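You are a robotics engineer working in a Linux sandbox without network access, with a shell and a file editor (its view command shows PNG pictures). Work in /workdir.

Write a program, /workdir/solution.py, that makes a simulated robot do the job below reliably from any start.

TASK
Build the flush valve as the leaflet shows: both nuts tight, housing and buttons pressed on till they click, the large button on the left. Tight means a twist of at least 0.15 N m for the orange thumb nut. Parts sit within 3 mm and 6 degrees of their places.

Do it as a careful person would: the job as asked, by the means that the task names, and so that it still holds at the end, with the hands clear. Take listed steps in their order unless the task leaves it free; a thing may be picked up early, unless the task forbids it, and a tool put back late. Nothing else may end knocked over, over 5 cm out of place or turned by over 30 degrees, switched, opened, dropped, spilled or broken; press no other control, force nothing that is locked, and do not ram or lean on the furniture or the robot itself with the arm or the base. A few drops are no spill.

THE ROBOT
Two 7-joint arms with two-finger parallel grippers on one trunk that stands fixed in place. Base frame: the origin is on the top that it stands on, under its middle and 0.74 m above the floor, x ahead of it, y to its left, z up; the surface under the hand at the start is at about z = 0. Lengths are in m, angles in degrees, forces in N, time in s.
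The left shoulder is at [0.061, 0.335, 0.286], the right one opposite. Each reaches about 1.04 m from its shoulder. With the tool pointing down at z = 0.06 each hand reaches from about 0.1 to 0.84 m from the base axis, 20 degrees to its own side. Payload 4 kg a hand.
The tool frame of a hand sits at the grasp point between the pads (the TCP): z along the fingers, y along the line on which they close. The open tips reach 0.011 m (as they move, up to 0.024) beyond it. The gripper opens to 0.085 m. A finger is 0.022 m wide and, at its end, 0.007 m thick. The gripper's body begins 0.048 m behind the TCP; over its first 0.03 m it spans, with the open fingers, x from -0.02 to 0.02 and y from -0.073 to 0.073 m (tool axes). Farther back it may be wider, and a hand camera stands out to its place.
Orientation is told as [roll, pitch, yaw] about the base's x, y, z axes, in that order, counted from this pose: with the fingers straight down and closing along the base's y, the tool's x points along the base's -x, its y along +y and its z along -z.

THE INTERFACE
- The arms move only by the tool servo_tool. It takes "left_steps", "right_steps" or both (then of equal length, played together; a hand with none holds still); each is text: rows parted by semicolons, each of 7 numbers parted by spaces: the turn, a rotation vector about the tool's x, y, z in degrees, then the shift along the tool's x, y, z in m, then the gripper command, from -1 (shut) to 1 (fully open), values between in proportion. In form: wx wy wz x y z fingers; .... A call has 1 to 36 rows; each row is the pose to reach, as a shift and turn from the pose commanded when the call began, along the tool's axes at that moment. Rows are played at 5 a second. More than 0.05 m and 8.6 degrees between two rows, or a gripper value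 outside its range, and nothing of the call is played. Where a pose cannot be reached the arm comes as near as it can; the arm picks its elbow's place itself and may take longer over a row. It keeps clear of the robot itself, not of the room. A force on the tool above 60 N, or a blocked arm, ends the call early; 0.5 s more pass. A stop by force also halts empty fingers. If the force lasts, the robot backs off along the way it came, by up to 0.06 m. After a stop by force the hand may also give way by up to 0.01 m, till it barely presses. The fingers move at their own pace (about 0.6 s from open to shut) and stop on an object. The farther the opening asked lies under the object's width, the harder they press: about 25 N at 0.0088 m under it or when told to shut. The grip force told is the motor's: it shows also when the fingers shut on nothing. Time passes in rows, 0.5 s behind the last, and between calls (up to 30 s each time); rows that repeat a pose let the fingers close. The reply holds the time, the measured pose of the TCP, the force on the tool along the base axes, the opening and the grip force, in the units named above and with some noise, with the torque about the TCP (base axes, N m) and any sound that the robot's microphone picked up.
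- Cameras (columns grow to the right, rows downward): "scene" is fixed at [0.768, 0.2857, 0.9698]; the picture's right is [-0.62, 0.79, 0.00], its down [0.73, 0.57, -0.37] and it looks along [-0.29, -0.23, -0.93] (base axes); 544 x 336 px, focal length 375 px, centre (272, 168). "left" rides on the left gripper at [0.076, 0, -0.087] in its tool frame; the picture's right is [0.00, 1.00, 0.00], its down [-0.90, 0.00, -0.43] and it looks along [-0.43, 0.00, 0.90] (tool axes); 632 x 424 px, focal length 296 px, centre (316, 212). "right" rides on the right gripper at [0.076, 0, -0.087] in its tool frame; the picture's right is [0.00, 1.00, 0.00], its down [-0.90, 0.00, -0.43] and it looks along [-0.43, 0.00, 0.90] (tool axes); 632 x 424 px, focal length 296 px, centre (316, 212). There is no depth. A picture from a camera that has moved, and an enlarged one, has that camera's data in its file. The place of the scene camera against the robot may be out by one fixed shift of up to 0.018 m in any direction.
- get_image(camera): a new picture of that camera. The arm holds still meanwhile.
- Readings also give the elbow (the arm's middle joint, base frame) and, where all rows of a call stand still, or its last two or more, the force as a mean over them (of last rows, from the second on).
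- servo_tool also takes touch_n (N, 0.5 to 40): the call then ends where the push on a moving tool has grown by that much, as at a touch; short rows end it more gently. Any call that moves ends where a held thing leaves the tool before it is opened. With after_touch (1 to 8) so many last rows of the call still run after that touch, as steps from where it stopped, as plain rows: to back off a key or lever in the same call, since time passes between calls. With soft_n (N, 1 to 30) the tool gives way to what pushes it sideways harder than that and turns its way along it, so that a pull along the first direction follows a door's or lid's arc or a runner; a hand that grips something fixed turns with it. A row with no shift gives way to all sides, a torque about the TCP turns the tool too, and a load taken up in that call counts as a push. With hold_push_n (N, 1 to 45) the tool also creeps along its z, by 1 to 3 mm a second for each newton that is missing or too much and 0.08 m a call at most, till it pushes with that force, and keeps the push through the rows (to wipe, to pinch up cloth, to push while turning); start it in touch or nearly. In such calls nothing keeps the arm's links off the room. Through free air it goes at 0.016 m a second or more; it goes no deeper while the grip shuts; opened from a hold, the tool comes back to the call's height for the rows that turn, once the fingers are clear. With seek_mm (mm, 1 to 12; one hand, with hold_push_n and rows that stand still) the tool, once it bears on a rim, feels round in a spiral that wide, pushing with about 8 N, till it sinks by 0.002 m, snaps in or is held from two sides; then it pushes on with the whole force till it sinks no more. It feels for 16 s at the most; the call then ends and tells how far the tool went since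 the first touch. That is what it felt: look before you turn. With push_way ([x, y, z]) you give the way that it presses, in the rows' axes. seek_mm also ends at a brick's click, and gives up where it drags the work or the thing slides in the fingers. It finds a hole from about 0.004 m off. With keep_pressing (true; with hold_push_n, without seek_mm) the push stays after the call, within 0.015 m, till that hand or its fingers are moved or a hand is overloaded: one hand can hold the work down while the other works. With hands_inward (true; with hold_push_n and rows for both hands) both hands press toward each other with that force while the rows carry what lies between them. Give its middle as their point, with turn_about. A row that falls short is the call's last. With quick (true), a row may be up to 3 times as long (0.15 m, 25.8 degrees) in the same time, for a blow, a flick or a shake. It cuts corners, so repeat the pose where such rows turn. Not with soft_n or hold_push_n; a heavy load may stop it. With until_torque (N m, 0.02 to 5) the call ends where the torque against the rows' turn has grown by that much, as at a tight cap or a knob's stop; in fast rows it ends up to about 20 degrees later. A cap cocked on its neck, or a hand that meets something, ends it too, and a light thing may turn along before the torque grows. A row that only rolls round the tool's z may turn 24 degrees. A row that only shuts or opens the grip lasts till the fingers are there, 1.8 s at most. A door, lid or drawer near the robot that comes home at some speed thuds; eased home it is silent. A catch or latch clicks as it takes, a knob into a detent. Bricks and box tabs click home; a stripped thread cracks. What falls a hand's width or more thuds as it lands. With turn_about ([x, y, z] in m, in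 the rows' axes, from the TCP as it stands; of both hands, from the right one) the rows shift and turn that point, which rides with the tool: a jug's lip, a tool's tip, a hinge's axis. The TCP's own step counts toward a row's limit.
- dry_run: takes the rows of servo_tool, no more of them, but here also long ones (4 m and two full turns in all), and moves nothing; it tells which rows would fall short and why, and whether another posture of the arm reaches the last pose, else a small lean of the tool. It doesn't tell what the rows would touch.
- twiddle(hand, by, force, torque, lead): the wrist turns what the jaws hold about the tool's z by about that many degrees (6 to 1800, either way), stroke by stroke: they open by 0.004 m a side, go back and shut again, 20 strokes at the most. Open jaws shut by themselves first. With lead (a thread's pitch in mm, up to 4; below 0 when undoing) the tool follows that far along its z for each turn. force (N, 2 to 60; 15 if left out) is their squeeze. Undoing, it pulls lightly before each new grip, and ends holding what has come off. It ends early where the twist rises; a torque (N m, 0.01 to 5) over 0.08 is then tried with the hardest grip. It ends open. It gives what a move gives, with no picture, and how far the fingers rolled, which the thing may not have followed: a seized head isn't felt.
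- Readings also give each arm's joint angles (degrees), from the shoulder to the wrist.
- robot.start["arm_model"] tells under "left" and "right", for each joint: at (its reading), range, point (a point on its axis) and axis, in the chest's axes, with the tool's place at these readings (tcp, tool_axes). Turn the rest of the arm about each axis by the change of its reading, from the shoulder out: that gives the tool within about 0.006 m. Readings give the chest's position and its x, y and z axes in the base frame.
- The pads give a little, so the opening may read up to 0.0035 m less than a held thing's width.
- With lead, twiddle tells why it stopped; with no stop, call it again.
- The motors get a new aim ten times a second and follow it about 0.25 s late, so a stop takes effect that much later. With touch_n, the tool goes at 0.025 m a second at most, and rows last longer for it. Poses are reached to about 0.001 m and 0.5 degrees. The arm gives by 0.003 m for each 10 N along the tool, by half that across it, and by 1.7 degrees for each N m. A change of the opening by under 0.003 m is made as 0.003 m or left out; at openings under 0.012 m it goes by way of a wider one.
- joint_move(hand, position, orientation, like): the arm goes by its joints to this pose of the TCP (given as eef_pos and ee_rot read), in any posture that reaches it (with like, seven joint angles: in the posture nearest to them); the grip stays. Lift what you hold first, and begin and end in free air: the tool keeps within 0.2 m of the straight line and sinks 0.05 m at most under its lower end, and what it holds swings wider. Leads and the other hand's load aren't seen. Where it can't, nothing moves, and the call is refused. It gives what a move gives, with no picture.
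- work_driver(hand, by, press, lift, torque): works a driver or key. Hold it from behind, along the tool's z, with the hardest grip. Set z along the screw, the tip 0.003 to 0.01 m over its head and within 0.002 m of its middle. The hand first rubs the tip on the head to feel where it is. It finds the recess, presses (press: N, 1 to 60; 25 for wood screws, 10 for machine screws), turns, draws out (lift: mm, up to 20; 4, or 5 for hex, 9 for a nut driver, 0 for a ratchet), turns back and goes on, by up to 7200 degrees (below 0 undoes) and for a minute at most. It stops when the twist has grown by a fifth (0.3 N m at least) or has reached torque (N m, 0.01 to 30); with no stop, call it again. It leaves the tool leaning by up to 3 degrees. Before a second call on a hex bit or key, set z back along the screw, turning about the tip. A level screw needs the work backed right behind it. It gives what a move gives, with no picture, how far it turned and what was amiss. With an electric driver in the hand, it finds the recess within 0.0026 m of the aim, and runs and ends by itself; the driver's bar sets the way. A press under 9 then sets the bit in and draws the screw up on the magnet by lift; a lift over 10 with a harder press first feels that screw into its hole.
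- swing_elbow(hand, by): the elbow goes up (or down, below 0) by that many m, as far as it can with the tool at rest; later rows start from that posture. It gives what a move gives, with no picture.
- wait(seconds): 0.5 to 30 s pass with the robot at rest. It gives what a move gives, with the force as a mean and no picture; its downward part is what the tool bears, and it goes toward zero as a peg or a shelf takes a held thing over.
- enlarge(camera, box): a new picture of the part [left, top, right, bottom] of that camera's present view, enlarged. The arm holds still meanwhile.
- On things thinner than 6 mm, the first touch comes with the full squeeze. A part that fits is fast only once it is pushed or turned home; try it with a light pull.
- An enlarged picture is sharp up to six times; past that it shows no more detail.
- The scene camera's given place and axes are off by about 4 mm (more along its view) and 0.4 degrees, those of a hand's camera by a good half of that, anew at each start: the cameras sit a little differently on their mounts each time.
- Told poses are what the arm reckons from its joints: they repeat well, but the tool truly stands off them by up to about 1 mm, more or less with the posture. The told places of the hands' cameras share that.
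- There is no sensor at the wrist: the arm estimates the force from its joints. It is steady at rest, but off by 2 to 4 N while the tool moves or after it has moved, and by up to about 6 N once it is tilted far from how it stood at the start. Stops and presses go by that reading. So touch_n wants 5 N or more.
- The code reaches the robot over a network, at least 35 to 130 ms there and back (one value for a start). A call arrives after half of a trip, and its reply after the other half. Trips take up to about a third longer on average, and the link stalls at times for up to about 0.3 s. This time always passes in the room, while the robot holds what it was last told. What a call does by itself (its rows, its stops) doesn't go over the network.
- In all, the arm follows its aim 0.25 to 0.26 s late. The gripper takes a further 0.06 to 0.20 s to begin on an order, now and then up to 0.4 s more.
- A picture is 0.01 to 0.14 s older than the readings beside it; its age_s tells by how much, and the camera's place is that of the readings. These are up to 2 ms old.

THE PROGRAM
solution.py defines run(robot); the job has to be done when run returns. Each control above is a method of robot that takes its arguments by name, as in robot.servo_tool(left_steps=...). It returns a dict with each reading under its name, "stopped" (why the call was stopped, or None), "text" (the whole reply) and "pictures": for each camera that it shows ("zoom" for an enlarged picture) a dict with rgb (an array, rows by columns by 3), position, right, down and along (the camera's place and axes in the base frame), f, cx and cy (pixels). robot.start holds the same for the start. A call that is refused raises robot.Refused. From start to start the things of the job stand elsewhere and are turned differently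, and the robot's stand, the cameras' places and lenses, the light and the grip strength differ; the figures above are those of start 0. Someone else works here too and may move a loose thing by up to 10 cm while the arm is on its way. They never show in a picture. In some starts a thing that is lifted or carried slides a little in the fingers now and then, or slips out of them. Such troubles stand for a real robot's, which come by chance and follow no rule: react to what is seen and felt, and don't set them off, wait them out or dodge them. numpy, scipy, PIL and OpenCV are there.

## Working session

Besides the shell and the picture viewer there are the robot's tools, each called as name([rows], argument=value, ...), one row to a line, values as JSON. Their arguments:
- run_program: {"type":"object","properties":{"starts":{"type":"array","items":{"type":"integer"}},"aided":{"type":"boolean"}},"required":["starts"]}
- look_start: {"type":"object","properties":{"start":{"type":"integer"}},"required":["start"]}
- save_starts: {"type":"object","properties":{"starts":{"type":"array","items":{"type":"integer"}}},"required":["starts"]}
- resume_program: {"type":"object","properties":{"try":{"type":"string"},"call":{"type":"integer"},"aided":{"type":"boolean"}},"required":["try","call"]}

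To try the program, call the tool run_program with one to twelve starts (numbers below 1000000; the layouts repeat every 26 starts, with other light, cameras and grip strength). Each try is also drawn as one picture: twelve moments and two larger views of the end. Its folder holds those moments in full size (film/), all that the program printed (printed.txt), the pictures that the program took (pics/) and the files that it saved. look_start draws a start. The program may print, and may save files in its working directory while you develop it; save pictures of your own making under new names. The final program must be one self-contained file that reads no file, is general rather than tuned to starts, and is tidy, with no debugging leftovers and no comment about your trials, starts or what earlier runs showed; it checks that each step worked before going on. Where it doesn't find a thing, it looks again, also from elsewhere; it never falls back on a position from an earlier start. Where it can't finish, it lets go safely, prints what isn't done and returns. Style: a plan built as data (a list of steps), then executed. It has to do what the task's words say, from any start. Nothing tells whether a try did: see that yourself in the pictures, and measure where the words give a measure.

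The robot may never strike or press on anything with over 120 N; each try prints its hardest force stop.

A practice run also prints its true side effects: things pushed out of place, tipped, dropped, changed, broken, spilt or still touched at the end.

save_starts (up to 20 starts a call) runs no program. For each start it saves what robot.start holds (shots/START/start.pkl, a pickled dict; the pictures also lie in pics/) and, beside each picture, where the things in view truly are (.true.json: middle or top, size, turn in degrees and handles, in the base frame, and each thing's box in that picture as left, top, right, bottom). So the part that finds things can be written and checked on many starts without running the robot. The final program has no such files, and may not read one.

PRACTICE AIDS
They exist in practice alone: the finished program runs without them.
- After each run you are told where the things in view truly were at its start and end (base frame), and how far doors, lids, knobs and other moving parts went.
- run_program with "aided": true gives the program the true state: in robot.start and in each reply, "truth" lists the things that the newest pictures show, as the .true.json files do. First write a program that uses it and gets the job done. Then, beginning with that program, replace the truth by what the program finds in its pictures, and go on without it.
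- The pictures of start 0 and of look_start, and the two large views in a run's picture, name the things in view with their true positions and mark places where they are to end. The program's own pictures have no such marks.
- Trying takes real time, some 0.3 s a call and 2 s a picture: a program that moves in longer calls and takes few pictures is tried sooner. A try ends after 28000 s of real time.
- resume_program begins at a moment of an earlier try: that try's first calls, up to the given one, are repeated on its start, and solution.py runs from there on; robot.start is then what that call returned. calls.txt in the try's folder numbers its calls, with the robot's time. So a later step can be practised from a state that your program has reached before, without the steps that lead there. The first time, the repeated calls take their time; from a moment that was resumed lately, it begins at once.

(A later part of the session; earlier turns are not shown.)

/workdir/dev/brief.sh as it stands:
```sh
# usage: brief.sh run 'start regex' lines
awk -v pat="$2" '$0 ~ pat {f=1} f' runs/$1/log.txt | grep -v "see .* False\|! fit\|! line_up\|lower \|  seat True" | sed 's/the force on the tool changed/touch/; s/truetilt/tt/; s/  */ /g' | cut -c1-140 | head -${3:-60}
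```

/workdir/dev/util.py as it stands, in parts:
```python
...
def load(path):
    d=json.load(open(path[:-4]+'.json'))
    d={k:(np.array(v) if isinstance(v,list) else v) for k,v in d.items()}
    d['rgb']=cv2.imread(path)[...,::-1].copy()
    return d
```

```bash
cd /workdir && awk '$1>=285 && $1<=298' runs/030_start86/all.txt | cut -c1-220; echo; awk '$1>=306 && $1<=315 || $1>=366' runs/030_start88/all.txt | cut -c1-220; echo; tail -32 runs/030_start90/all.txt | cut -c1-220; tail -40 runs/030_start90/log.txt | cut -c1-160
```

```text
295 left -0.00000 0.00000 46.27751 -0.08296 -0.05808 -0.00020 0.41176 [596.6  49.8 264.6] [-0.3  0.1 92.6] F [-1.  0.  0.] w 59.8  
297 left -22.00282 19.54215 -3.17093 0.05612 -0.02044 -0.00005 0.41176 [615.4   1.3 264.2] [20.3 16.6 98.6] F [-1.8  0.7  0.1] w 59.8  
298 left 24.75427 -9.49016 -38.70316 0.05270 -0.01241 0.01127 1.00000 [622.9 -29.5 263.5] [  9.9   3.4 119.6] F [-2.4  0.8 -0.8] w 84.7  

306 left 1.72322 -87.43008 -35.71851 0.06377 -0.15422 0.07052 -1.00000 [580.   95.9 235.4] [  0.2 -42.3  89.9] F [ 3.6  1.1 -3.2] w 26.3  
307 left 0.03319 0.02918 -0.01846 0.12285 -0.00015 0.13547 -1.00000 [580.1  95.4  53.5] [  0.  -42.1  90. ] F [ 1.2  0.3 -2.8] w 26.3  
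308 left 0.00000 -0.02086 0.00000 0.01539 -0.00001 0.01723 -1.00000 [579.3  95.8  34.8] [  0.1 -42.1  89.9] F [ 2.8  1.8 -1.3] w 26.3 stopped in row 6 (left hand): the force on the tool changed by as much as was asked; t
309 left -0.00000 -0.00000 -0.00000 -0.00000 0.00000 0.00363 -1.00000 [579.5  95.9  34.8] [  0.  -42.   89.9] F [ 2.2 -0.6  3.1] w 26.3  
310 left -0.01676 -0.04586 -0.01855 0.00077 -0.00016 0.00089 -1.00000 [579.5  95.9  34.8] [  0.1 -42.   89.9] F [-0.4 -0.6  5.2] w 26.3  
311 left -0.00000 0.00000 -0.00000 -0.00000 0.00000 -0.00000 -0.21647 [579.4  95.9  34.6] [  0.1 -42.1  89.9] F [ 3.1  1.8 -1.9] w 33.3  
312 left 0.00000 0.00000 0.00000 -0.00000 -0.00000 -0.06713 -0.21647 [579.8  53.7  80.4] [  0.1 -42.2  89.9] F [ 4.   2.1 -3. ] w 33.3  
313 left -0.00000 0.00000 -0.00000 -0.12400 0.00024 -0.13675 -0.21647 [579.2  54.1 217.4] [  0.2 -42.   89.9] F [ 2.8  1.3 -2.3] w 33.3  
314 left 0.00000 -0.00000 -0.00000 -0.00000 -0.00000 -0.06700 -0.21647 [578.4  52.3 219.2] [ -0.5 -42.2  89.7] F [ 3.2  1.7 -1.7] w 33.3  
315 left -0.00000 -0.00000 -0.00000 -0.03076 -0.00030 -0.03393 -0.21647 [577.2  53.8 229.7] [ -0.8 -41.8  89.9] F [ 2.1  1.3 -2.1] w 33.3  
366 left -16.60548 -90.15302 -1.49399 0.10526 -0.02847 0.12941 -1.00000 [580.8  73.4 238.3] [ -0.1 -42.   90.3] F [ 1.6  1.2 -2.9] w 26.6  
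367 left 0.02532 -0.07182 0.05567 0.12505 0.00017 0.13780 -1.00000 [580.1  73.8  52.5] [ -0.1 -42.3  89.9] F [ 2.9  1.9 -2. ] w 26.6  
368 left -0.04182 0.00311 -0.01850 0.01563 -0.00006 0.01699 -1.00000 [579.6  73.5  34.8] [  0.  -42.3  89.9] F [ 3.3  0.8 -0.7] w 26.6 stopped in row 6 (left hand): the force on the tool changed by as much as was asked; 
369 left 0.00000 -0.00000 -0.00000 -0.00000 0.00000 0.00405 -1.00000 [580.1  75.   34.9] [  0.  -42.3  89.9] F [ 3.   0.4 -0.4] w 26.6 stopped in row 2 (left hand): the force on the tool changed by as much as was asked; 
370 left -0.00000 -0.00000 -0.00000 -0.00000 0.00000 0.00311 -1.00000 [580.1  75.   34.9] [  0.  -42.3  89.9] F [ 3.2 -0.3  4.1] w 26.6  
371 left -0.00000 0.00000 -0.00000 -0.00000 0.00000 -0.00000 -0.20941 [580.   75.   34.7] [  0.  -42.3  89.9] F [ 3.4  0.4 -1. ] w 34.0  
372 left 0.00000 0.00000 -0.00000 -0.00000 -0.00000 -0.06729 -0.20941 [580.4  31.9  81.5] [  0.  -42.3  89.8] F [ 2.7  2.7 -2.4] w 34.0  
373 left 0.00000 -0.00000 0.00000 -0.12350 -0.00000 -0.13572 -0.20941 [578.9  32.2 167.6] [ -0.4 -42.   89.9] F [ 3.5  1.7 -3.4] w 34.0  
374 left -0.00000 -0.00000 0.00000 0.00000 -0.00000 -0.06700 -0.20941 [578.   31.4 169.2] [ -0.3 -42.1  89.9] F [ 0.8  1.8 -1.8] w 34.0  
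375 left -0.00000 0.00000 0.00000 -0.06423 -0.00037 -0.07108 -0.20941 [577.2  32.4 180.5] [ -0.6 -41.6  90.1] F [ 2.3  0.4 -1.4] w 34.0  
376 left -0.00000 0.00000 0.00000 0.00000 0.00000 -0.06660 -0.20941 [576.1  30.4 182.8] [ -0.7 -41.6  90.1] F [ 3.4  0.8 -3.1] w 34.0  
377 left 0.00000 -0.00000 0.00000 -0.05457 -0.00075 -0.06146 -0.20941 [576.1  30.1 213.3] [ -2.8 -40.7  90.5] F [ 4.3  1.8 -2.4] w 34.0  
378 left -0.00000 -0.00000 0.00000 0.00000 -0.00000 -0.06578 -0.20941 [574.6  28.  216.4] [ -2.8 -40.8  90.5] F [ 3.2  3.  -1.5] w 34.0  
379 left -0.00000 -0.00000 -0.00000 -0.03176 -0.00180 -0.03675 -0.20941 [574.   30.2 227.7] [ -2.9 -40.7  90.1] F [ 1.2  0.8 -3.3] w 34.0  
380 left -0.00000 -0.00000 0.00000 -0.00000 0.00000 -0.06579 -0.20941 [572.   24.3 235.1] [ -4.  -40.   90.3] F [ 2.   1.7 -2.2] w 34.0  
381 left -0.00000 -0.00000 0.00000 -0.01922 -0.00160 -0.02285 -0.20941 [570.8  25.7 244.7] [ -4.2 -39.8  90.3] F [ 2.5  1.  -3. ] w 34.0  
382 left 0.00000 0.00000 -0.00000 0.00000 0.00000 -0.06498 -0.20941 [569.4  20.4 252.7] [ -5.1 -39.2  90.1] F [ 3.5  0.1 -3. ] w 34.0  
383 left -0.00000 0.00000 0.00000 -0.00777 -0.00085 -0.00949 -0.20941 [568.4  22.6 265. ] [ -5.5 -38.9  90.2] F [ 3.7  1.2 -2.3] w 34.0  
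384 left -34.61438 26.83031 -87.74716 -0.35710 0.13535 0.18227 -0.20941 [450.2 417.9 341.7] [  -0.2    0.2 -179.9] F [ 3.2 -2.1 -1.3] w 34.0  

673 left 0.00955 0.03577 -60.02498 -0.05197 0.04855 -0.00003 1.00000 [335.5 -43.1 290.2] [   0.     0.  -179.8] F [-1.1  1.2 -1.7] w 84.7  
675 left -0.00000 0.00000 -59.95000 0.06794 -0.02068 0.00005 1.00000 [402.9 -22.9 289.3] [  -0.3    0.1 -120. ] F [-0.4 -0.5 -0.3] w 84.7  
677 left -0.08111 0.01660 60.00006 0.40677 -0.18078 -0.04976 1.00000 [449.8 420.7 339.2] [  0.2   0.  179.9] F [-0.5 -1.1 -0.4] w 84.7  
678 right -0.03099 0.01785 -30.02502 -0.04372 -0.18711 0.07513 1.00000 [ 407.6 -233.2  266.1] [  -0.1    0.3 -150.2] F [ 2.6 -2.9 -0.8] w 85.2  
680 right -0.04853 -0.06420 37.45006 -0.07864 -0.03427 0.00019 1.00000 [ 322.1 -243.1  265.9] [ -0.1  -0.1 172.6] F [ 3.2 -1.3 -1. ] w 85.2  
682 right -0.01589 0.03230 37.52498 0.08280 0.02058 0.00018 1.00000 [ 401.3 -274.3  264.9] [  0.3   0.  134.6] F [ 2.6 -1.8 -1.4] w 85.2  
684 right 0.07500 0.00026 -0.10000 -0.18296 -0.20024 -0.00029 1.00000 [414.   -1.9 265.1] [  0.    0.  134.9] F [ 3.9 -3.3 -2.1] w 85.2  
686 right -0.00000 0.00000 -37.52500 -0.07826 0.03434 0.00002 1.00000 [333.6  27.3 265.4] [  0.    0.1 172.5] F [ 0.9 -1.9 -1.2] w 85.2  
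688 right 0.00818 -0.02410 -37.50000 0.08310 -0.02099 0.00014 1.00000 [419.4  37.3 265.1] [   0.1   -0.1 -149.9] F [ 1.  -1.8 -1.2] w 85.2  
691 right 0.04129 -0.01110 120.02502 0.00424 -0.06627 -0.00001 -0.05882 [390.1  97.8 265.2] [ 0.  -0.1 90. ] F [ 3.3 -0.2 -2.3] w 40.3  
693 right 0.00000 42.02500 0.00000 0.03660 0.00018 0.00003 -0.05882 [389.4  66.9 265.9] [-0.2 34.8 90.2] F [ 2.8 -2.2 -3.4] w 40.3  
694 right -0.08101 1.80007 0.03607 -0.12477 0.00006 0.14997 -0.05882 [390.3  83.5  72.1] [-0.2 36.6 90. ] F [ 3.9 -2.7 -0.3] w 40.3  
695 right -0.00000 -0.00000 0.00000 0.00000 -0.00000 -0.06160 -0.05882 [389.8 120.9 120.2] [-0.2 36.6 90. ] F [ 1.4 -2.3 -3.2] w 40.3  
696 right -0.00000 -0.00000 0.00000 0.08633 -0.00041 -0.11625 -0.05882 [389.8 119.3 149.3] [-0.2 36.5 89.9] F [ 2.3 -2.2 -1.7] w 40.3  
697 right 0.00000 0.00000 -0.00000 0.00000 -0.00000 -0.06150 -0.05882 [389.2 120.8 151.7] [-0.8 36.3 89.6] F [ 2.7 -2.  -1.7] w 40.3  
698 right 0.00000 0.00000 0.00000 0.06708 -0.00127 -0.09130 -0.05882 [388.3 119.8 160.7] [-0.8 36.3 90.1] F [ 1.5 -2.1 -3.1] w 40.3  
699 right 0.00000 -0.00000 0.00000 0.00000 0.00000 -0.06131 -0.05882 [388.2 120.5 162.8] [-0.6 35.8 90.2] F [ 3.9 -2.6 -2.6] w 40.3  
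700 right -0.00000 -0.00000 0.00000 0.05978 -0.00087 -0.08289 -0.05882 [388.2 121.  175.6] [-1.6 35.1 89.6] F [ 3.  -3.1 -2.1] w 40.3  
701 right 0.00000 0.00000 0.00000 0.00000 0.00000 -0.06013 -0.05882 [388.1 122.1 178.7] [-1.7 35.  90. ] F [ 2.8 -2.5 -2.9] w 40.3  
702 right 0.00000 0.00000 -0.00000 0.04950 -0.00210 -0.07066 -0.05882 [387.4 121.  188.5] [-2.1 34.4 89.8] F [ 1.8 -3.1 -2.6] w 40.3  
703 right -0.00000 -0.00000 -0.00000 -0.00000 -0.00000 -0.05946 -0.05882 [386.5 122.7 191.5] [-2.2 34.3 89.8] F [ 3.2 -2.3 -2.3] w 40.3  
704 right -0.00000 -0.00000 -0.00000 0.04142 -0.00233 -0.06067 -0.05882 [386.6 122.1 200.2] [-2.5 33.6 90.1] F [ 2.2 -1.9 -3.7] w 40.3  
705 right -0.00000 -0.00000 -0.00000 -0.00000 -0.00000 -0.05868 -0.05882 [385.9 123.  203.8] [-2.6 33.6 90.1] F [ 1.8 -2.7 -1.6] w 40.3  
706 right -0.00000 0.00000 0.00000 0.03387 -0.00231 -0.05092 -0.05882 [385.3 122.2 210.3] [-2.9 33.2 89.9] F [ 3.2 -1.3 -2.8] w 40.3  
707 right -0.00000 -0.00000 0.00000 -0.00000 -0.00000 -0.05831 -0.05882 [385.2 123.  213.2] [-2.9 33.1 89.9] F [ 2.8 -1.9 -3.7] w 40.3  
708 right 0.00000 -0.00000 -0.00000 0.02829 -0.00220 -0.04334 -0.05882 [384.6 123.7 223.1] [-3.6 32.3 89.9] F [ 2.4 -2.6 -1.2] w 40.3  
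709 right -0.00000 0.00000 0.00000 0.00000 -0.00000 -0.05748 -0.05882 [384.  124.9 226. ] [-3.8 32.1 90. ] F [ 2.7 -2.5 -3.5] w 40.3  
710 right 0.00000 0.00000 0.00000 0.02072 -0.00219 -0.03297 -0.05882 [384.6 123.3 232.6] [-4.1 31.6 89.8] F [ 3.6 -1.2 -1.7] w 40.3  
711 right -0.00000 -0.00000 -0.00000 -0.00000 -0.00000 -0.05684 -0.05882 [383.1 124.  236. ] [-4.2 31.5 89.8] F [ 3.1 -1.9 -3.4] w 40.3  
712 right -0.00000 0.00000 0.00000 0.01515 -0.00181 -0.02466 -0.05882 [382.8 123.2 241.4] [-4.5 31.5 89.9] F [ 2.6 -2.4 -1.3] w 40.3  
713 right -0.00000 0.00000 -0.00000 -0.00000 -0.00000 -0.05679 -0.05882 [382.3 124.3 243.9] [-4.3 30.9 90. ] F [ 2.2 -2.  -1.8] w 40.3  
714 right -0.00000 -0.00000 -0.00000 0.01084 -0.00136 -0.01805 -0.05882 [382.  124.1 250.3] [-4.9 30.7 90.2] F [ 2.6 -2.7 -1.7] w 40.3  
1481 #638   lined yaw -85 [467.  -30.3] off [-0.3  0.3]
1483 #639      servo_tool 7 [466.9 -29.9 218.5] F [-0.3  0.4 -0.4]   
1483 #639   lower button housing to 171.0 got 170.5
1484 #640      servo_tool 16 [467.  -30.4 212.7] F [-1.5  0.9  7.8]   
1484 #641      servo_tool 22 [466.9 -30.6 211.6] F [-3.2  2.2 17.7]  {'heard': 'snap'} 
1495 #650     best button housing 0.91
1495 #650   inspect button housing [-0.6 -0.  -0.4  0.  -0.2 -0.3]
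1495 #650 DONE button housing
1495 #650   chose [375.5 193.   44.3] yaw 180 tilt 0 lean 0 gap 16.3
1501 #652     see large button True 0.84 at [375.3 192.6  10. ] tilt 0.0 err [ 0.3 -0.4 -0. ] truetilt 0
1504 #655     see large button True 0.83 at [375.2 192.5  10. ] tilt 0.0 err [ 0.2 -0.5 -0. ] truetilt 0
1506 #657      servo_tool 10 [375.  192.5  44.1] F [-0.3 -0.6  0.2]   
1506 #658     see large button True 0.86 at [375.3 192.3  10. ] tilt 0.0 err [ 0.3 -0.7 -0. ] truetilt 0
1508 #659   grip large button yaw -180 [  0.8   0.2 -34.3]
1509 #661   load large button moved [0.2 0.1 0. ] 0.1 true [0.  0.3 0.6] 0 w 24.0
1513 #663      servo_tool [391.6 -42.  256.5] F [-1.1 -0.2  0.7]  {'heard': 'thud'} 
1513 #663 DROP large button [391.6 -42.  256.5]
1513 #663   ! line_up Setback('dropped for practice')
1513 #663   ! fit Setback('dropped for practice')
1520 #670     best large button None
1520 #670     see large button True 0.63 at [469.  -43.2 183. ] tilt 0.0 err [ 80.  -64.2 173. ] truetilt 0
1520 #670     see large button True 0.48 at [464.1  21.6 174. ] tilt 0.0 err [ 75.1   0.6 164. ] truetilt 0
1520 #670     see large button True 0.40 at [460.9 -43.  188.2] tilt 30.0 err [ 77.4 -64.2 176.8] truetilt 0
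1520 #670     see large button True 0.41 at [474.  -53.4 195. ] tilt 90.0 err [ 79.7 -64.7 174. ] truetilt 0
1520 #670     best large button None
1520 #670   examine large button NONE for [468.1 -43.4 206. ]
1520 #670   inspect large button None
1542 #676     see large button True 0.43 at [ 377.  -249.7   10. ] tilt 0.0 err [ -12.  -270.7   -0. ] truetilt 0
1542 #676     see large button True 0.40 at [389.8  21.1  10. ] tilt 0.0 err [ 0.8  0.1 -0. ] truetilt 0
1542 #676     see large button True 0.40 at [ 374.5 -261.5   17.4] tilt 45.0 err [ -13.4 -274.8    4.2] truetilt 0
1559 #683     best large button None
1559 #683   examine large button NONE for [ 377.  -249.7   21. ]
1574 #689     see large button True 0.42 at [387.4  20.1   0. ] tilt 0.0 err [ -1.6  -0.9 -10. ] truetilt 0
1574 #689     best large button 0.69
1574 #689   examine large button at [389.9  21.4   9.9] tilt 0.5 err [ 0.8  0.4 -0.1] truetilt 0 for [389.8  21.1  21. ]
1574 #689 HUNTED large button at [389.9  21.4   9.9] tilt 0.5 err [ 0.8  0.4 -0.1] truetilt 0
1574 #690   chose [389.8  30.9  36.9] yaw 90 tilt 42 lean 42 gap 1.6
1592 #692     see large button True 0.81 at [389.7  21.4  10. ] tilt 0.0 err [ 0.7  0.4 -0. ] truetilt 0
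1595 #694   ! take_hold ShortFall('the right arm did not get where it was sent: it fell short')
1595 #694   ! fit ShortFall('the right arm did not get where it was sent: it fell short')
```

```bash
cd /workdir && python3 - <<'E'
import pickle,glob,numpy as np
np.set_printoptions(precision=3,suppress=True)
f=sorted(glob.glob('shots/*/start.pkl'))[0]
s=pickle.load(open(f,'rb'))
m=s['arm_model']
for h in ('left','right'):
    print(h)
    for k,v in m[h].items():
        if k=='joints':
            for j in v: print('  ',j)
        else: print(k,v)
E
cat dev/x_reach.py | head -40
```

```text
left
at [14.09, 30.43, 47.35, 82.19, -22.47, 77.13, -145.7]
range [[-175.0, 175.0], [-126.0, 126.0], [-175.0, 175.0], [2.0, 145.0], [-175.0, 175.0], [-117.0, 117.0], [-175.0, 175.0]]
point [[0.06, 0.33, -0.1283], [0.0613, 0.3352, 0.0], [0.1662, 0.3155, 0.1814], [0.2724, 0.2843, 0.3605], [0.4432, 0.3936, 0.3117], [0.5286, 0.4516, 0.2881], [0.5287, 0.4515, 0.1206]]
axis [[0.0, 0.0, -1.0], [0.2435, 0.9699, 0.0], [0.4912, -0.1233, 0.8623], [-0.4502, 0.8115, 0.3725], [0.8055, 0.5491, -0.2227], [-0.5633, 0.8263, -0.0001], [0.0, -0.0001, -1.0]]
slides [False, False, False, False, False, False, False]
tcp [0.5287, 0.4515, -0.0214]
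tool_axes [[-1.0, 0.0004, 0.0], [0.0004, 1.0, -0.0001], [0.0, -0.0001, -1.0]]
right
at [26.98, 12.88, -16.0, 83.85, 3.51, 83.75, 137.0]
range [[-175.0, 175.0], [-126.0, 126.0], [-175.0, 175.0], [2.0, 145.0], [-175.0, 175.0], [-117.0, 117.0], [-175.0, 175.0]]
point [[0.06, -0.33, -0.1283], [0.0624, -0.3348, 0.0], [0.1071, -0.3192, 0.2051], [0.1446, -0.2932, 0.4106], [0.2919, -0.1473, 0.3884], [0.3688, -0.0754, 0.3769], [0.3687, -0.0751, 0.2094]]
axis [[0.0, 0.0, 1.0], [-0.4536, 0.8912, 0.0], [-0.1987, -0.1011, -0.9748], [-0.6755, 0.7348, 0.0614], [-0.7273, -0.6777, 0.1086], [-0.6817, 0.7316, 0.0005], [0.0001, -0.0006, 1.0]]
slides [False, False, False, False, False, False, False]
tcp [0.3687, -0.0751, 0.0674]
tool_axes [[-1.0, 0.0004, 0.0001], [0.0004, 1.0, 0.0006], [-0.0001, 0.0006, -1.0]]

def run(robot):
    job = Job(robot); h = job.right; job.call_on(h); out = open('reach.txt', 'w')
    print({k: [j['range'] for j in v] if isinstance(v, list) else type(v) for k, v in robot.start['arm_model'].items()}, file=out)
    print(str(robot.start['arm_model']['right'])[:1500], file=out)
    h.travel(upright((500, -200, 265), 180))
    for z in (40, 150, 235, 265, 300, 350):
        for y in (-450, -250, -50, 100):
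            row = []
            for x in range(520, 801, 40):
                g = upright((x, y, z), 180)
                t = robot.dry_run(**h.rows(h.path(g, 100, 40)))['text']
                row.append('ok' if 'every row' in t else t[t.find('short by') + 9:][:22].replace(' m and ', '/').split(' deg')[0])
            print(z, y, row, file=out, flush=True)
    for g in ((624, -175, 300), (624, -335, 300), (660, -255, 265), (700, -100, 265)):
        try: h.move(upright(g, 180))
        except Setback as e: print(e, file=out)
        r = robot.wait(seconds=0.5)
        print(g, h.pose.p, h.pose.tilt, r['right_joint angles'], file=out, flush=True)
        h.move(upright((500, -200, 265), 180))
```

```bash
cd /workdir && awk '/DROP thumb nut/{n++} n>=2' runs/030_start91/log.txt | grep -v "see .* False\|! fit\|! line_up\|lower \|  seat True" | sed 's/the force on the tool changed/touch/; s/truetilt/tt/; s/  */ /g' | cut -c1-140 | grep -v "see .*0\.[345]. at" | head -50; echo; sh dev/brief.sh 030_start92 DROP 70 | grep -v "see .*0\.[345]. at"
```

```text
1047 #521 DROP thumb nut [385.1 -91.4 237. ]
1055 #529 best thumb nut None
1055 #529 best thumb nut None
1055 #529 examine thumb nut NONE for [459.5 -91.4 182. ]
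1055 #529 inspect thumb nut None
1069 #535 see thumb nut True 0.60 at [ 303.2 -239.6 15.9] tilt 180.0 err [-0.8 0.4 -0.1] tt 180
1091 #542 see thumb nut True 0.77 at [ 303.9 -240. 15.9] tilt 180.0 err [-0.1 -0. -0.1] tt 180
1091 #542 best thumb nut 0.78
1091 #542 examine thumb nut at [ 303.7 -240. 14.8] tilt 179.8 err [-0.3 -0. -1.2] tt 180 for [ 303.2 -239.6 7.9]
1091 #542 HUNTED thumb nut at [ 303.7 -240. 14.8] tilt 179.8 err [-0.3 -0. -1.2] tt 180
1091 #543 chose [ 306.5 -230. 24.7] yaw 75 tilt 48 lean 132 gap 5.3
1105 #545 see thumb nut True 0.83 at [ 303.9 -240. 14.8] tilt 179.8 err [-0.1 0. -1.2] tt 180
1109 #548 see thumb nut True 0.81 at [ 303.6 -241. 14.8] tilt 179.8 err [-0.4 -0.9 -1.2] tt 180
1112 #550 servo_tool 10 [ 308.9 -222.5 33. ] F [-0.7 -1.1 1.5] touch 
1113 #551 servo_tool 8 [ 308.9 -222.2 32.9] F [ 0.6 -0.2 2.6] touch 
1113 #551 ! take_hold Setback('the fingers met something at the thumb nut')
1142 #565 see thumb nut True 0.64 at [ 304.1 -240.4 -0. ] tilt 0.0 err [ 0.1 -0.4 -0. ] tt 180
1142 #565 see thumb nut True 0.75 at [ 303.8 -240.2 15.9] tilt 180.0 err [-0.2 -0.2 -0.1] tt 180
1142 #565 best thumb nut 0.78
1142 #565 examine thumb nut at [ 304. -240.2 16.5] tilt 179.7 err [-0. -0.3 0.5] tt 180 for [ 304.1 -240.2 7.9]
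1142 #565 HUNTED thumb nut at [ 304. -240.2 16.5] tilt 179.7 err [-0. -0.3 0.5] tt 180
1142 #566 chose [ 309.7 -249. 26.4] yaw 303 tilt 48 lean 132 gap 2.6
1163 #569 see thumb nut True 0.84 at [ 304.4 -239.8 16.5] tilt 179.7 err [0.4 0.1 0.5] tt 180
1167 #572 see thumb nut True 0.74 at [ 303.7 -239.8 16.5] tilt 179.7 err [-0.3 0.1 0.5] tt 180
1170 #574 servo_tool 10 [ 313.3 -253.8 33. ] F [0.4 0.6 2.7] touch 
1171 #575 servo_tool 8 [ 314.2 -253.2 32.9] F [-0.2 0.7 2.8] touch 
1171 #575 ! take_hold Setback('the fingers met something at the thumb nut')
1205 #590 see thumb nut True 0.78 at [ 304. -240.1 15.9] tilt 180.0 err [ 0. -0.1 -0.1] tt 180
1205 #590 best thumb nut 0.80
1205 #590 examine thumb nut at [ 303.9 -240. 15.4] tilt 179.4 err [-0.1 -0.1 -0.6] tt 180 for [ 304.1 -240.1 7.9]
1205 #590 HUNTED thumb nut at [ 303.9 -240. 15.4] tilt 179.4 err [-0.1 -0.1 -0.6] tt 180
1205 #591 chose [ 304. -250.5 25.2] yaw 271 tilt 47 lean 132 gap 2.5
1223 #593 see thumb nut True 0.82 at [ 304.1 -240.1 15.4] tilt 179.4 err [ 0.1 -0.2 -0.6] tt 180
1228 #596 see thumb nut True 0.75 at [ 304.1 -239. 15.4] tilt 179.4 err [ 0. 0.9 -0.6] tt 180
1230 #598 servo_tool 10 [ 304.5 -258.8 32.9] F [-0.3 -0.2 4.1] touch 
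1232 #599 servo_tool 8 [ 304.7 -257.7 32.8] F [-0.3 0.2 3.3] touch 
1232 #599 ! take_hold Setback('the fingers met something at the thumb nut')
1246 #608 see thumb nut True 0.62 at [ 303.9 -240.2 15.9] tilt 180.0 err [-0.1 -0.2 -0.1] tt 180
1264 #614 see thumb nut True 0.76 at [ 304. -240. 15.9] tilt 180.0 err [-0. -0. -0.1] tt 180
1264 #614 best thumb nut 0.77
1264 #614 examine thumb nut at [ 304. -240. 15.9] tilt 179.5 err [ 0. -0.1 -0.1] tt 180 for [ 303.9 -240.2 7.9]
1264 #614 HUNTED thumb nut at [ 304. -240. 15.9] tilt 179.5 err [ 0. -0.1 -0.1] tt 180
1264 #615 chose [ 305.6 -229.7 25.6] yaw 81 tilt 49 lean 132 gap 5.3
1280 #617 see thumb nut True 0.83 at [ 303.9 -239.9 15.9] tilt 179.5 err [-0.1 -0. -0.1] tt 180
1284 #620 see thumb nut True 0.81 at [ 303.9 -240.9 15.9] tilt 179.5 err [-0.1 -1. -0.1] tt 180
1287 #622 servo_tool 10 [ 308. -222.9 33. ] F [0.4 0.2 0.7] touch 
1288 #623 servo_tool 8 [ 307.8 -223.1 32.9] F [0.3 0.7 0.4] touch 
1288 #623 ! take_hold Setback('the fingers met something at the thumb nut')
1317 #637 see thumb nut True 0.61 at [ 304. -240. -0.] tilt 0.0 err [ 0. -0. -0.] tt 180
1317 #637 see thumb nut True 0.78 at [ 303.8 -240.1 15.9] tilt 180.0 err [-0.2 -0.1 -0.1] tt 180

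96 #44 DROP seal [ 549.7 -198.8 242.2]
102 #51 best seal 0.89
102 #51 examine seal at [ 546.3 -198.3 10.5] tilt 0.6 err [ 0.3 0.7 -0. ] tt 0 for [ 544.9 -179.9 21.5]
102 #52 chose [ 564.4 -186.1 37.6] yaw 278 tilt 42 lean 42 gap 0.9
120 #54 see seal True 0.93 at [ 545.9 -198.1 10. ] tilt 0.0 err [-0.1 0.9 -0.5] tt 0
123 #57 see seal True 0.94 at [ 545.8 -198.7 10. ] tilt 0.0 err [-0.2 0.3 -0.5] tt 0
126 #59 servo_tool 10 [ 562.9 -184.3 39.1] F [-0.7 0. 2.3] 
126 #60 ! take_hold Setback('the seal is not where it was')
137 #68 best seal 0.91
137 #68 examine seal at [ 546.3 -198.4 10.8] tilt 0.6 err [0.3 0.6 0.3] tt 0 for [ 545.8 -198.2 13.5]
137 #69 chose [ 530. -183.9 37.6] yaw 75 tilt 42 lean 42 gap 0.9
150 #71 see seal True 0.93 at [ 546.4 -198.5 10. ] tilt 0.0 err [ 0.4 0.5 -0.5] tt 0
154 #74 see seal True 0.94 at [ 546. -198.9 10. ] tilt 0.0 err [-0. 0.1 -0.5] tt 0
157 #76 servo_tool 10 [ 530.1 -183. 39.3] F [-0.2 2.2 3.7] 
157 #77 see seal True 0.89 at [ 546. -199. 10.] tilt 0.0 err [ 0. -0. -0.5] tt 0
159 #78 ! take_hold Setback('the fingers did not close on the seal')
171 #87 best seal 0.91
171 #87 examine seal at [ 546.6 -199.6 10.1] tilt 0.9 err [-0.3 0.4 -0.4] tt 0 for [ 546. -198.8 13.5]
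171 #87 chose [ 566.2 -199.6 37.1] yaw 270 tilt 0 lean 0 gap -2.6
184 #89 see seal True 0.93 at [ 546. -199.8 10. ] tilt 0.0 err [-1. 0.2 -0.5] tt 0
187 #92 see seal True 0.92 at [ 546.3 -199.3 10. ] tilt 0.0 err [-0.7 0.7 -0.5] tt 0
189 #94 servo_tool 10 [ 566.4 -199.6 41.9] F [-3.3 -0.8 9.1] 
189 #95 see seal True 0.86 at [ 546.3 -200.1 10. ] tilt 0.0 err [-0.7 -0.1 -0.5] tt 0
191 #96 ! take_hold Setback('the fingers did not close on the seal')
201 #104 best seal 0.86
201 #104 examine seal at [ 547. -199.6 11.1] tilt 0.2 err [0. 0.4 0.6] tt 0 for [ 546.3 -199.8 13.5]
201 #104 chose [ 528.2 -204.6 37.1] yaw 105 tilt 0 lean 0 gap -2.5
214 #106 see seal True 0.92 at [ 546.2 -199.1 10. ] tilt 0.0 err [-0.8 0.9 -0.5] tt 0
218 #109 see seal True 0.92 at [ 546.9 -199.9 10. ] tilt 0.0 err [-0.1 0.1 -0.5] tt 0
220 #111 servo_tool 10 [ 528.8 -203.5 41.5] F [-2.1 -2.3 8.3] 
220 #112 see seal True 0.91 at [ 547.2 -200.1 10. ] tilt 0.0 err [ 0.2 -0.1 -0.5] tt 0
221 #113 ! take_hold Setback('the fingers did not close on the seal')
222 #114 servo_tool [ 528. -203.6 54.5] F [-1.8 -0.7 -2.5] the held thing left the tool; 
230 #122 best seal 0.91
230 #122 examine seal at [ 546.9 -199.5 10.6] tilt 0.8 err [-0. 0.5 0.1] tt 0 for [ 546.9 -199.8 13.5]
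230 #122 chose [ 533.2 -213.3 37.1] yaw 135 tilt 0 lean 0 gap -2.8
243 #124 see seal True 0.92 at [ 546.1 -199.6 10. ] tilt 0.0 err [-0.9 0.4 -0.5] tt 0
246 #127 see seal True 0.91 at [ 547.1 -199.7 10. ] tilt 0.0 err [ 0.1 0.3 -0.5] tt 0
249 #129 servo_tool 10 [ 534. -213. 41.4] F [-2.1 -1.7 7.1] 
249 #130 see seal True 0.89 at [ 547. -199.7 10. ] tilt 0.0 err [-0. 0.3 -0.5] tt 0
251 #131 ! take_hold Setback('the fingers did not close on the seal')
259 #139 see seal True 0.60 at [ 547.2 -199.6 18. ] tilt 0.0 err [0.2 0.4 7.5] tt 0
259 #139 best seal 0.90
259 #139 examine seal at [ 546.9 -199.4 10.8] tilt 0.5 err [-0.1 0.6 0.3] tt 0 for [ 546.9 -199.8 13.5]
259 #140 chose [ 528.9 -187.2 37.6] yaw 82 tilt 42 lean 42 gap 0.9
273 #142 see seal True 0.93 at [ 546.8 -199.7 10. ] tilt 0.0 err [-0.2 0.3 -0.5] tt 0
277 #145 see seal True 0.94 at [ 546.8 -199.5 10. ] tilt 0.0 err [-0.2 0.5 -0.5] tt 0
280 #147 servo_tool 10 [ 529.5 -185.5 39.9] F [1.1 3.1 4.4] 
280 #148 see seal True 0.84 at [ 546.8 -200.4 10. ] tilt 0.0 err [-0.2 -0.4 -0.5] tt 0
281 #149 ! take_hold Setback('the fingers did not close on the seal')
295 #158 best seal 0.88
295 #158 examine seal at [ 547. -201.2 10.3] tilt 0.7 err [ 0. 0.7 -0.2] tt 0 for [ 546.7 -199.8 13.5]
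295 #158 chose [ 528.2 -196.2 37.1] yaw 75 tilt 0 lean 0 gap -2.4
310 #160 see seal True 0.92 at [ 547. -201.5 10. ] tilt 0.0 err [ 0. 0.5 -0.5] tt 0
312 #163 see seal True 0.92 at [ 547.1 -201.7 10. ] tilt 0.0 err [ 0.1 0.3 -0.5] tt 0
315 #165 servo_tool 10 [ 529.6 -196.9 41.4] F [-3.1 -2.5 8.9] 
315 #166 see seal True 0.89 at [ 547.1 -201.7 10. ] tilt 0.0 err [ 0.1 0.3 -0.5] tt 0
316 #167 ! take_hold Setback('the fingers did not close on the seal')
326 #175 best seal 0.89
326 #175 examine seal at [ 547.3 -201.3 11.1] tilt 0.4 err [0.3 0.7 0.6] tt 0 for [ 547.1 -201.7 13.5]
```

```bash
cd /workdir && ls runs/030_start92/pics | grep png | tr '\n' ' '; cat mont.py
```

```text
000_left.png 000_right.png 000_scene.png 007_left.png 010_zoom.png 012_zoom.png 015_zoom.png 017_left.png 020_left.png 022_left.png 026_right.png 029_zoom.png 031_zoom.png 034_zoom.png 036_right.png 039_right.png 041_right.png 044_zoom.png 047_zoom.png 051_zoom.png 054_zoom.png 059_zoom.png 061_zoom.png 064_zoom.png 068_zoom.png 072_zoom.png 075_zoom.png 080_zoom.png 083_zoom.png 085_zoom.png 089_zoom.png 092_zoom.png 096_zoom.png 103_zoom.png 105_zoom.png 107_zoom.png 110_zoom.png 113_zoom.png 116_zoom.png 122_zoom.png 124_zoom.png 126_zoom.png 129_zoom.png 132_zoom.png 135_zoom.png 142_zoom.png 144_zoom.png 146_zoom.png 149_zoom.png 152_zoom.png 155_zoom.png 160_zoom.png 163_zoom.png 165_zoom.png 169_zoom.png 172_zoom.png 175_zoom.png 182_zoom.png 184_zoom.png 186_zoom.png 189_zoom.png 192_zoom.png 195_zoom.png 200_zoom.png 202_zoom.png 205_zoom.png 207_zoom.png 210_zoom.png 214_zoom.png import pickle,numpy as np,cv2
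ims=[pickle.load(open(f'shots/{s}/start.pkl','rb'))['pictures']['scene']['rgb'] for s in range(24)]
for k in range(2):
    rows=[np.hstack([cv2.resize(i,(544,336)) for i in ims[k*12+r*3:k*12+r*3+3]]) for r in range(4)]
    cv2.imwrite(f'pics/mont{k}.png',np.vstack(rows)[...,::-1])
```

```bash
cd /workdir && python3 - <<'E'
import cv2,numpy as np
ims=[cv2.resize(cv2.imread(f'runs/030_start92/pics/{n}_zoom.png'),(632,424)) for n in ('044','059','061','064')]
cv2.imwrite('pics/m.png',np.vstack([np.hstack(ims[:2]),np.hstack(ims[2:])]))
E
```

```text
(no output)
```

View /workdir/pics/m.png

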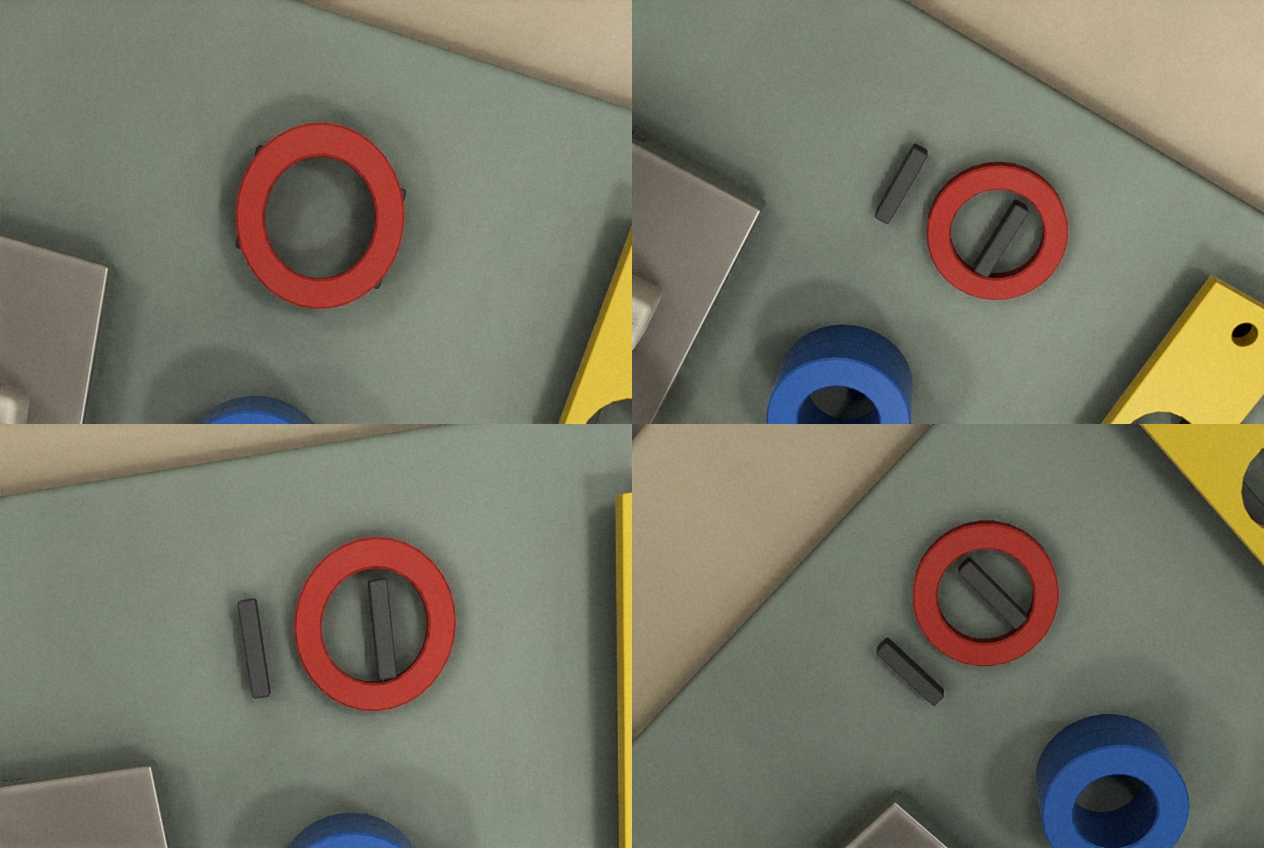

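```bash
cd /workdir && for d in runs/0[12]* runs/030*; do [ -f $d/log.txt ] && grep -B6 "held thing left" $d/log.txt | grep "grip \|held thing left" | sed "s#^#${d#runs/} #; s/  */ /g" | cut -c1-120; done; ls runs | wc -l
```

```text
021_start48 120 #69 grip overflow tube yaw -180 [ -0.4 0. -138.7]
021_start48 125 #73 servo_tool [397.9 4.3 346.8] F [-0.5 -0.8 2.2] the held thing left the tool; {'heard': 'thud'} 
021_start50 334 #236 grip top bridge yaw -180 [ -0.6 0. -21.7]
021_start50 337 #239 servo_tool [503.7 240.1 192.1] F [-0.2 -0.2 -0.9] the held thing left the tool; 
022_start53 294 #218 grip small float yaw 127 [ 0. -0.6 -36. ]
022_start53 297 #221 servo_tool [552.2 167.7 163.7] F [-0.7 -2. -0.3] the held thing left the tool; 
022_start58 189 #124 grip guide bridge yaw -180 [ -0.7 -0.6 -20.8]
022_start58 194 #128 servo_tool [ 444.2 -103. 235. ] F [-0.2 -0.9 -0.7] the held thing left the tool; {'heard': 'thud'} 
022_start58 275 #198 grip guide bridge yaw 144 [ 0.6 7.4 -27.1]
022_start58 276 #199 servo_tool [ 451.5 -139.7 63.3] F [-0.6 0.3 -0.3] the held thing left the tool; 
028_start67 276 #178 grip spacer sleeve yaw -180 [ -0.1 0.4 -60.3]
028_start67 281 #182 servo_tool [ 406.3 -146.2 268.4] F [ 0.4 -1.3 1.2] the held thing left the tool; {'heard': 'thud'} 
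028_start75 198 #122 grip guide bridge yaw 180 [ 0. 0.1 -17.4]
028_start75 203 #126 servo_tool [ 509.9 -132.5 235.4] F [-0.9 1. 0.4] the held thing left the tool; {'heard': 'thud'} 
029_start77 209 #128 grip guide bridge yaw -180 [ -0. 0.2 -18. ]
029_start77 216 #132 servo_tool [ 517.2 -145. 234.2] F [-1. -2.3 0.4] the held thing left the tool; {'heard': 'thud'} 
029_start77 709 #482 grip thumb nut yaw 91 [ -6.6 -0.3 -28.2]
029_start77 720 #488 servo_tool [550.1 224.1 237.6] F [ 1.2 -0.1 -0.5] the held thing left the tool; {'heard': 'thud'} 
029_start77 819 #565 grip thumb nut yaw 90 [ -6.5 -0. -28.4]
029_start77 828 #571 servo_tool [552.4 278.2 239. ] F [ 0.7 0.9 -1.4] the held thing left the tool; {'heard': 'thud'} 
029_start81 299 #185 grip spacer sleeve yaw 180 [ 0.1 0.1 -60.6]
029_start81 305 #189 servo_tool [ 399.5 -118.5 267.8] F [-0.9 1.3 1.4] the held thing left the tool; {'heard': 'thud'} 
029_start83 1288 #657 grip small button yaw -180 [ 0.6 -0.1 -34.4]
029_start83 1294 #661 servo_tool [434.2 13.1 271.9] F [-1. 0.2 1.3] the held thing left the tool; {'heard': 'thud'} 
030_start89 201 #128 grip guide bridge yaw -180 [ 0.1 -0.5 -17.4]
030_start89 206 #132 servo_tool [ 513.7 -177.9 234.9] F [-1.4 -3.2 0.5] the held thing left the tool; {'heard': 'thud'} 
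030_start89 1048 #415 grip button housing yaw 66 [-7.8 -1.6 -4.9]
030_start89 1050 #416 servo_tool [357.7 90.5 67.1] F [-1.2 2. 0.8] the held thing left the tool; 
030_start91 240 #147 grip guide bridge yaw 180 [ -0. -0.4 -17.7]
030_start91 246 #151 servo_tool [ 517.6 -141. 234. ] F [-0.6 0. 0.1] the held thing left the tool; {'heard': 'thud'} 
030_start92 222 #114 servo_tool [ 528. -203.6 54.5] F [-1.8 -0.7 -2.5] the held thing left the tool; 
030_start92 347 #185 servo_tool [ 549.6 -220.7 59.4] F [-1.9 0.4 1.4] the held thing left the tool; 
90
```

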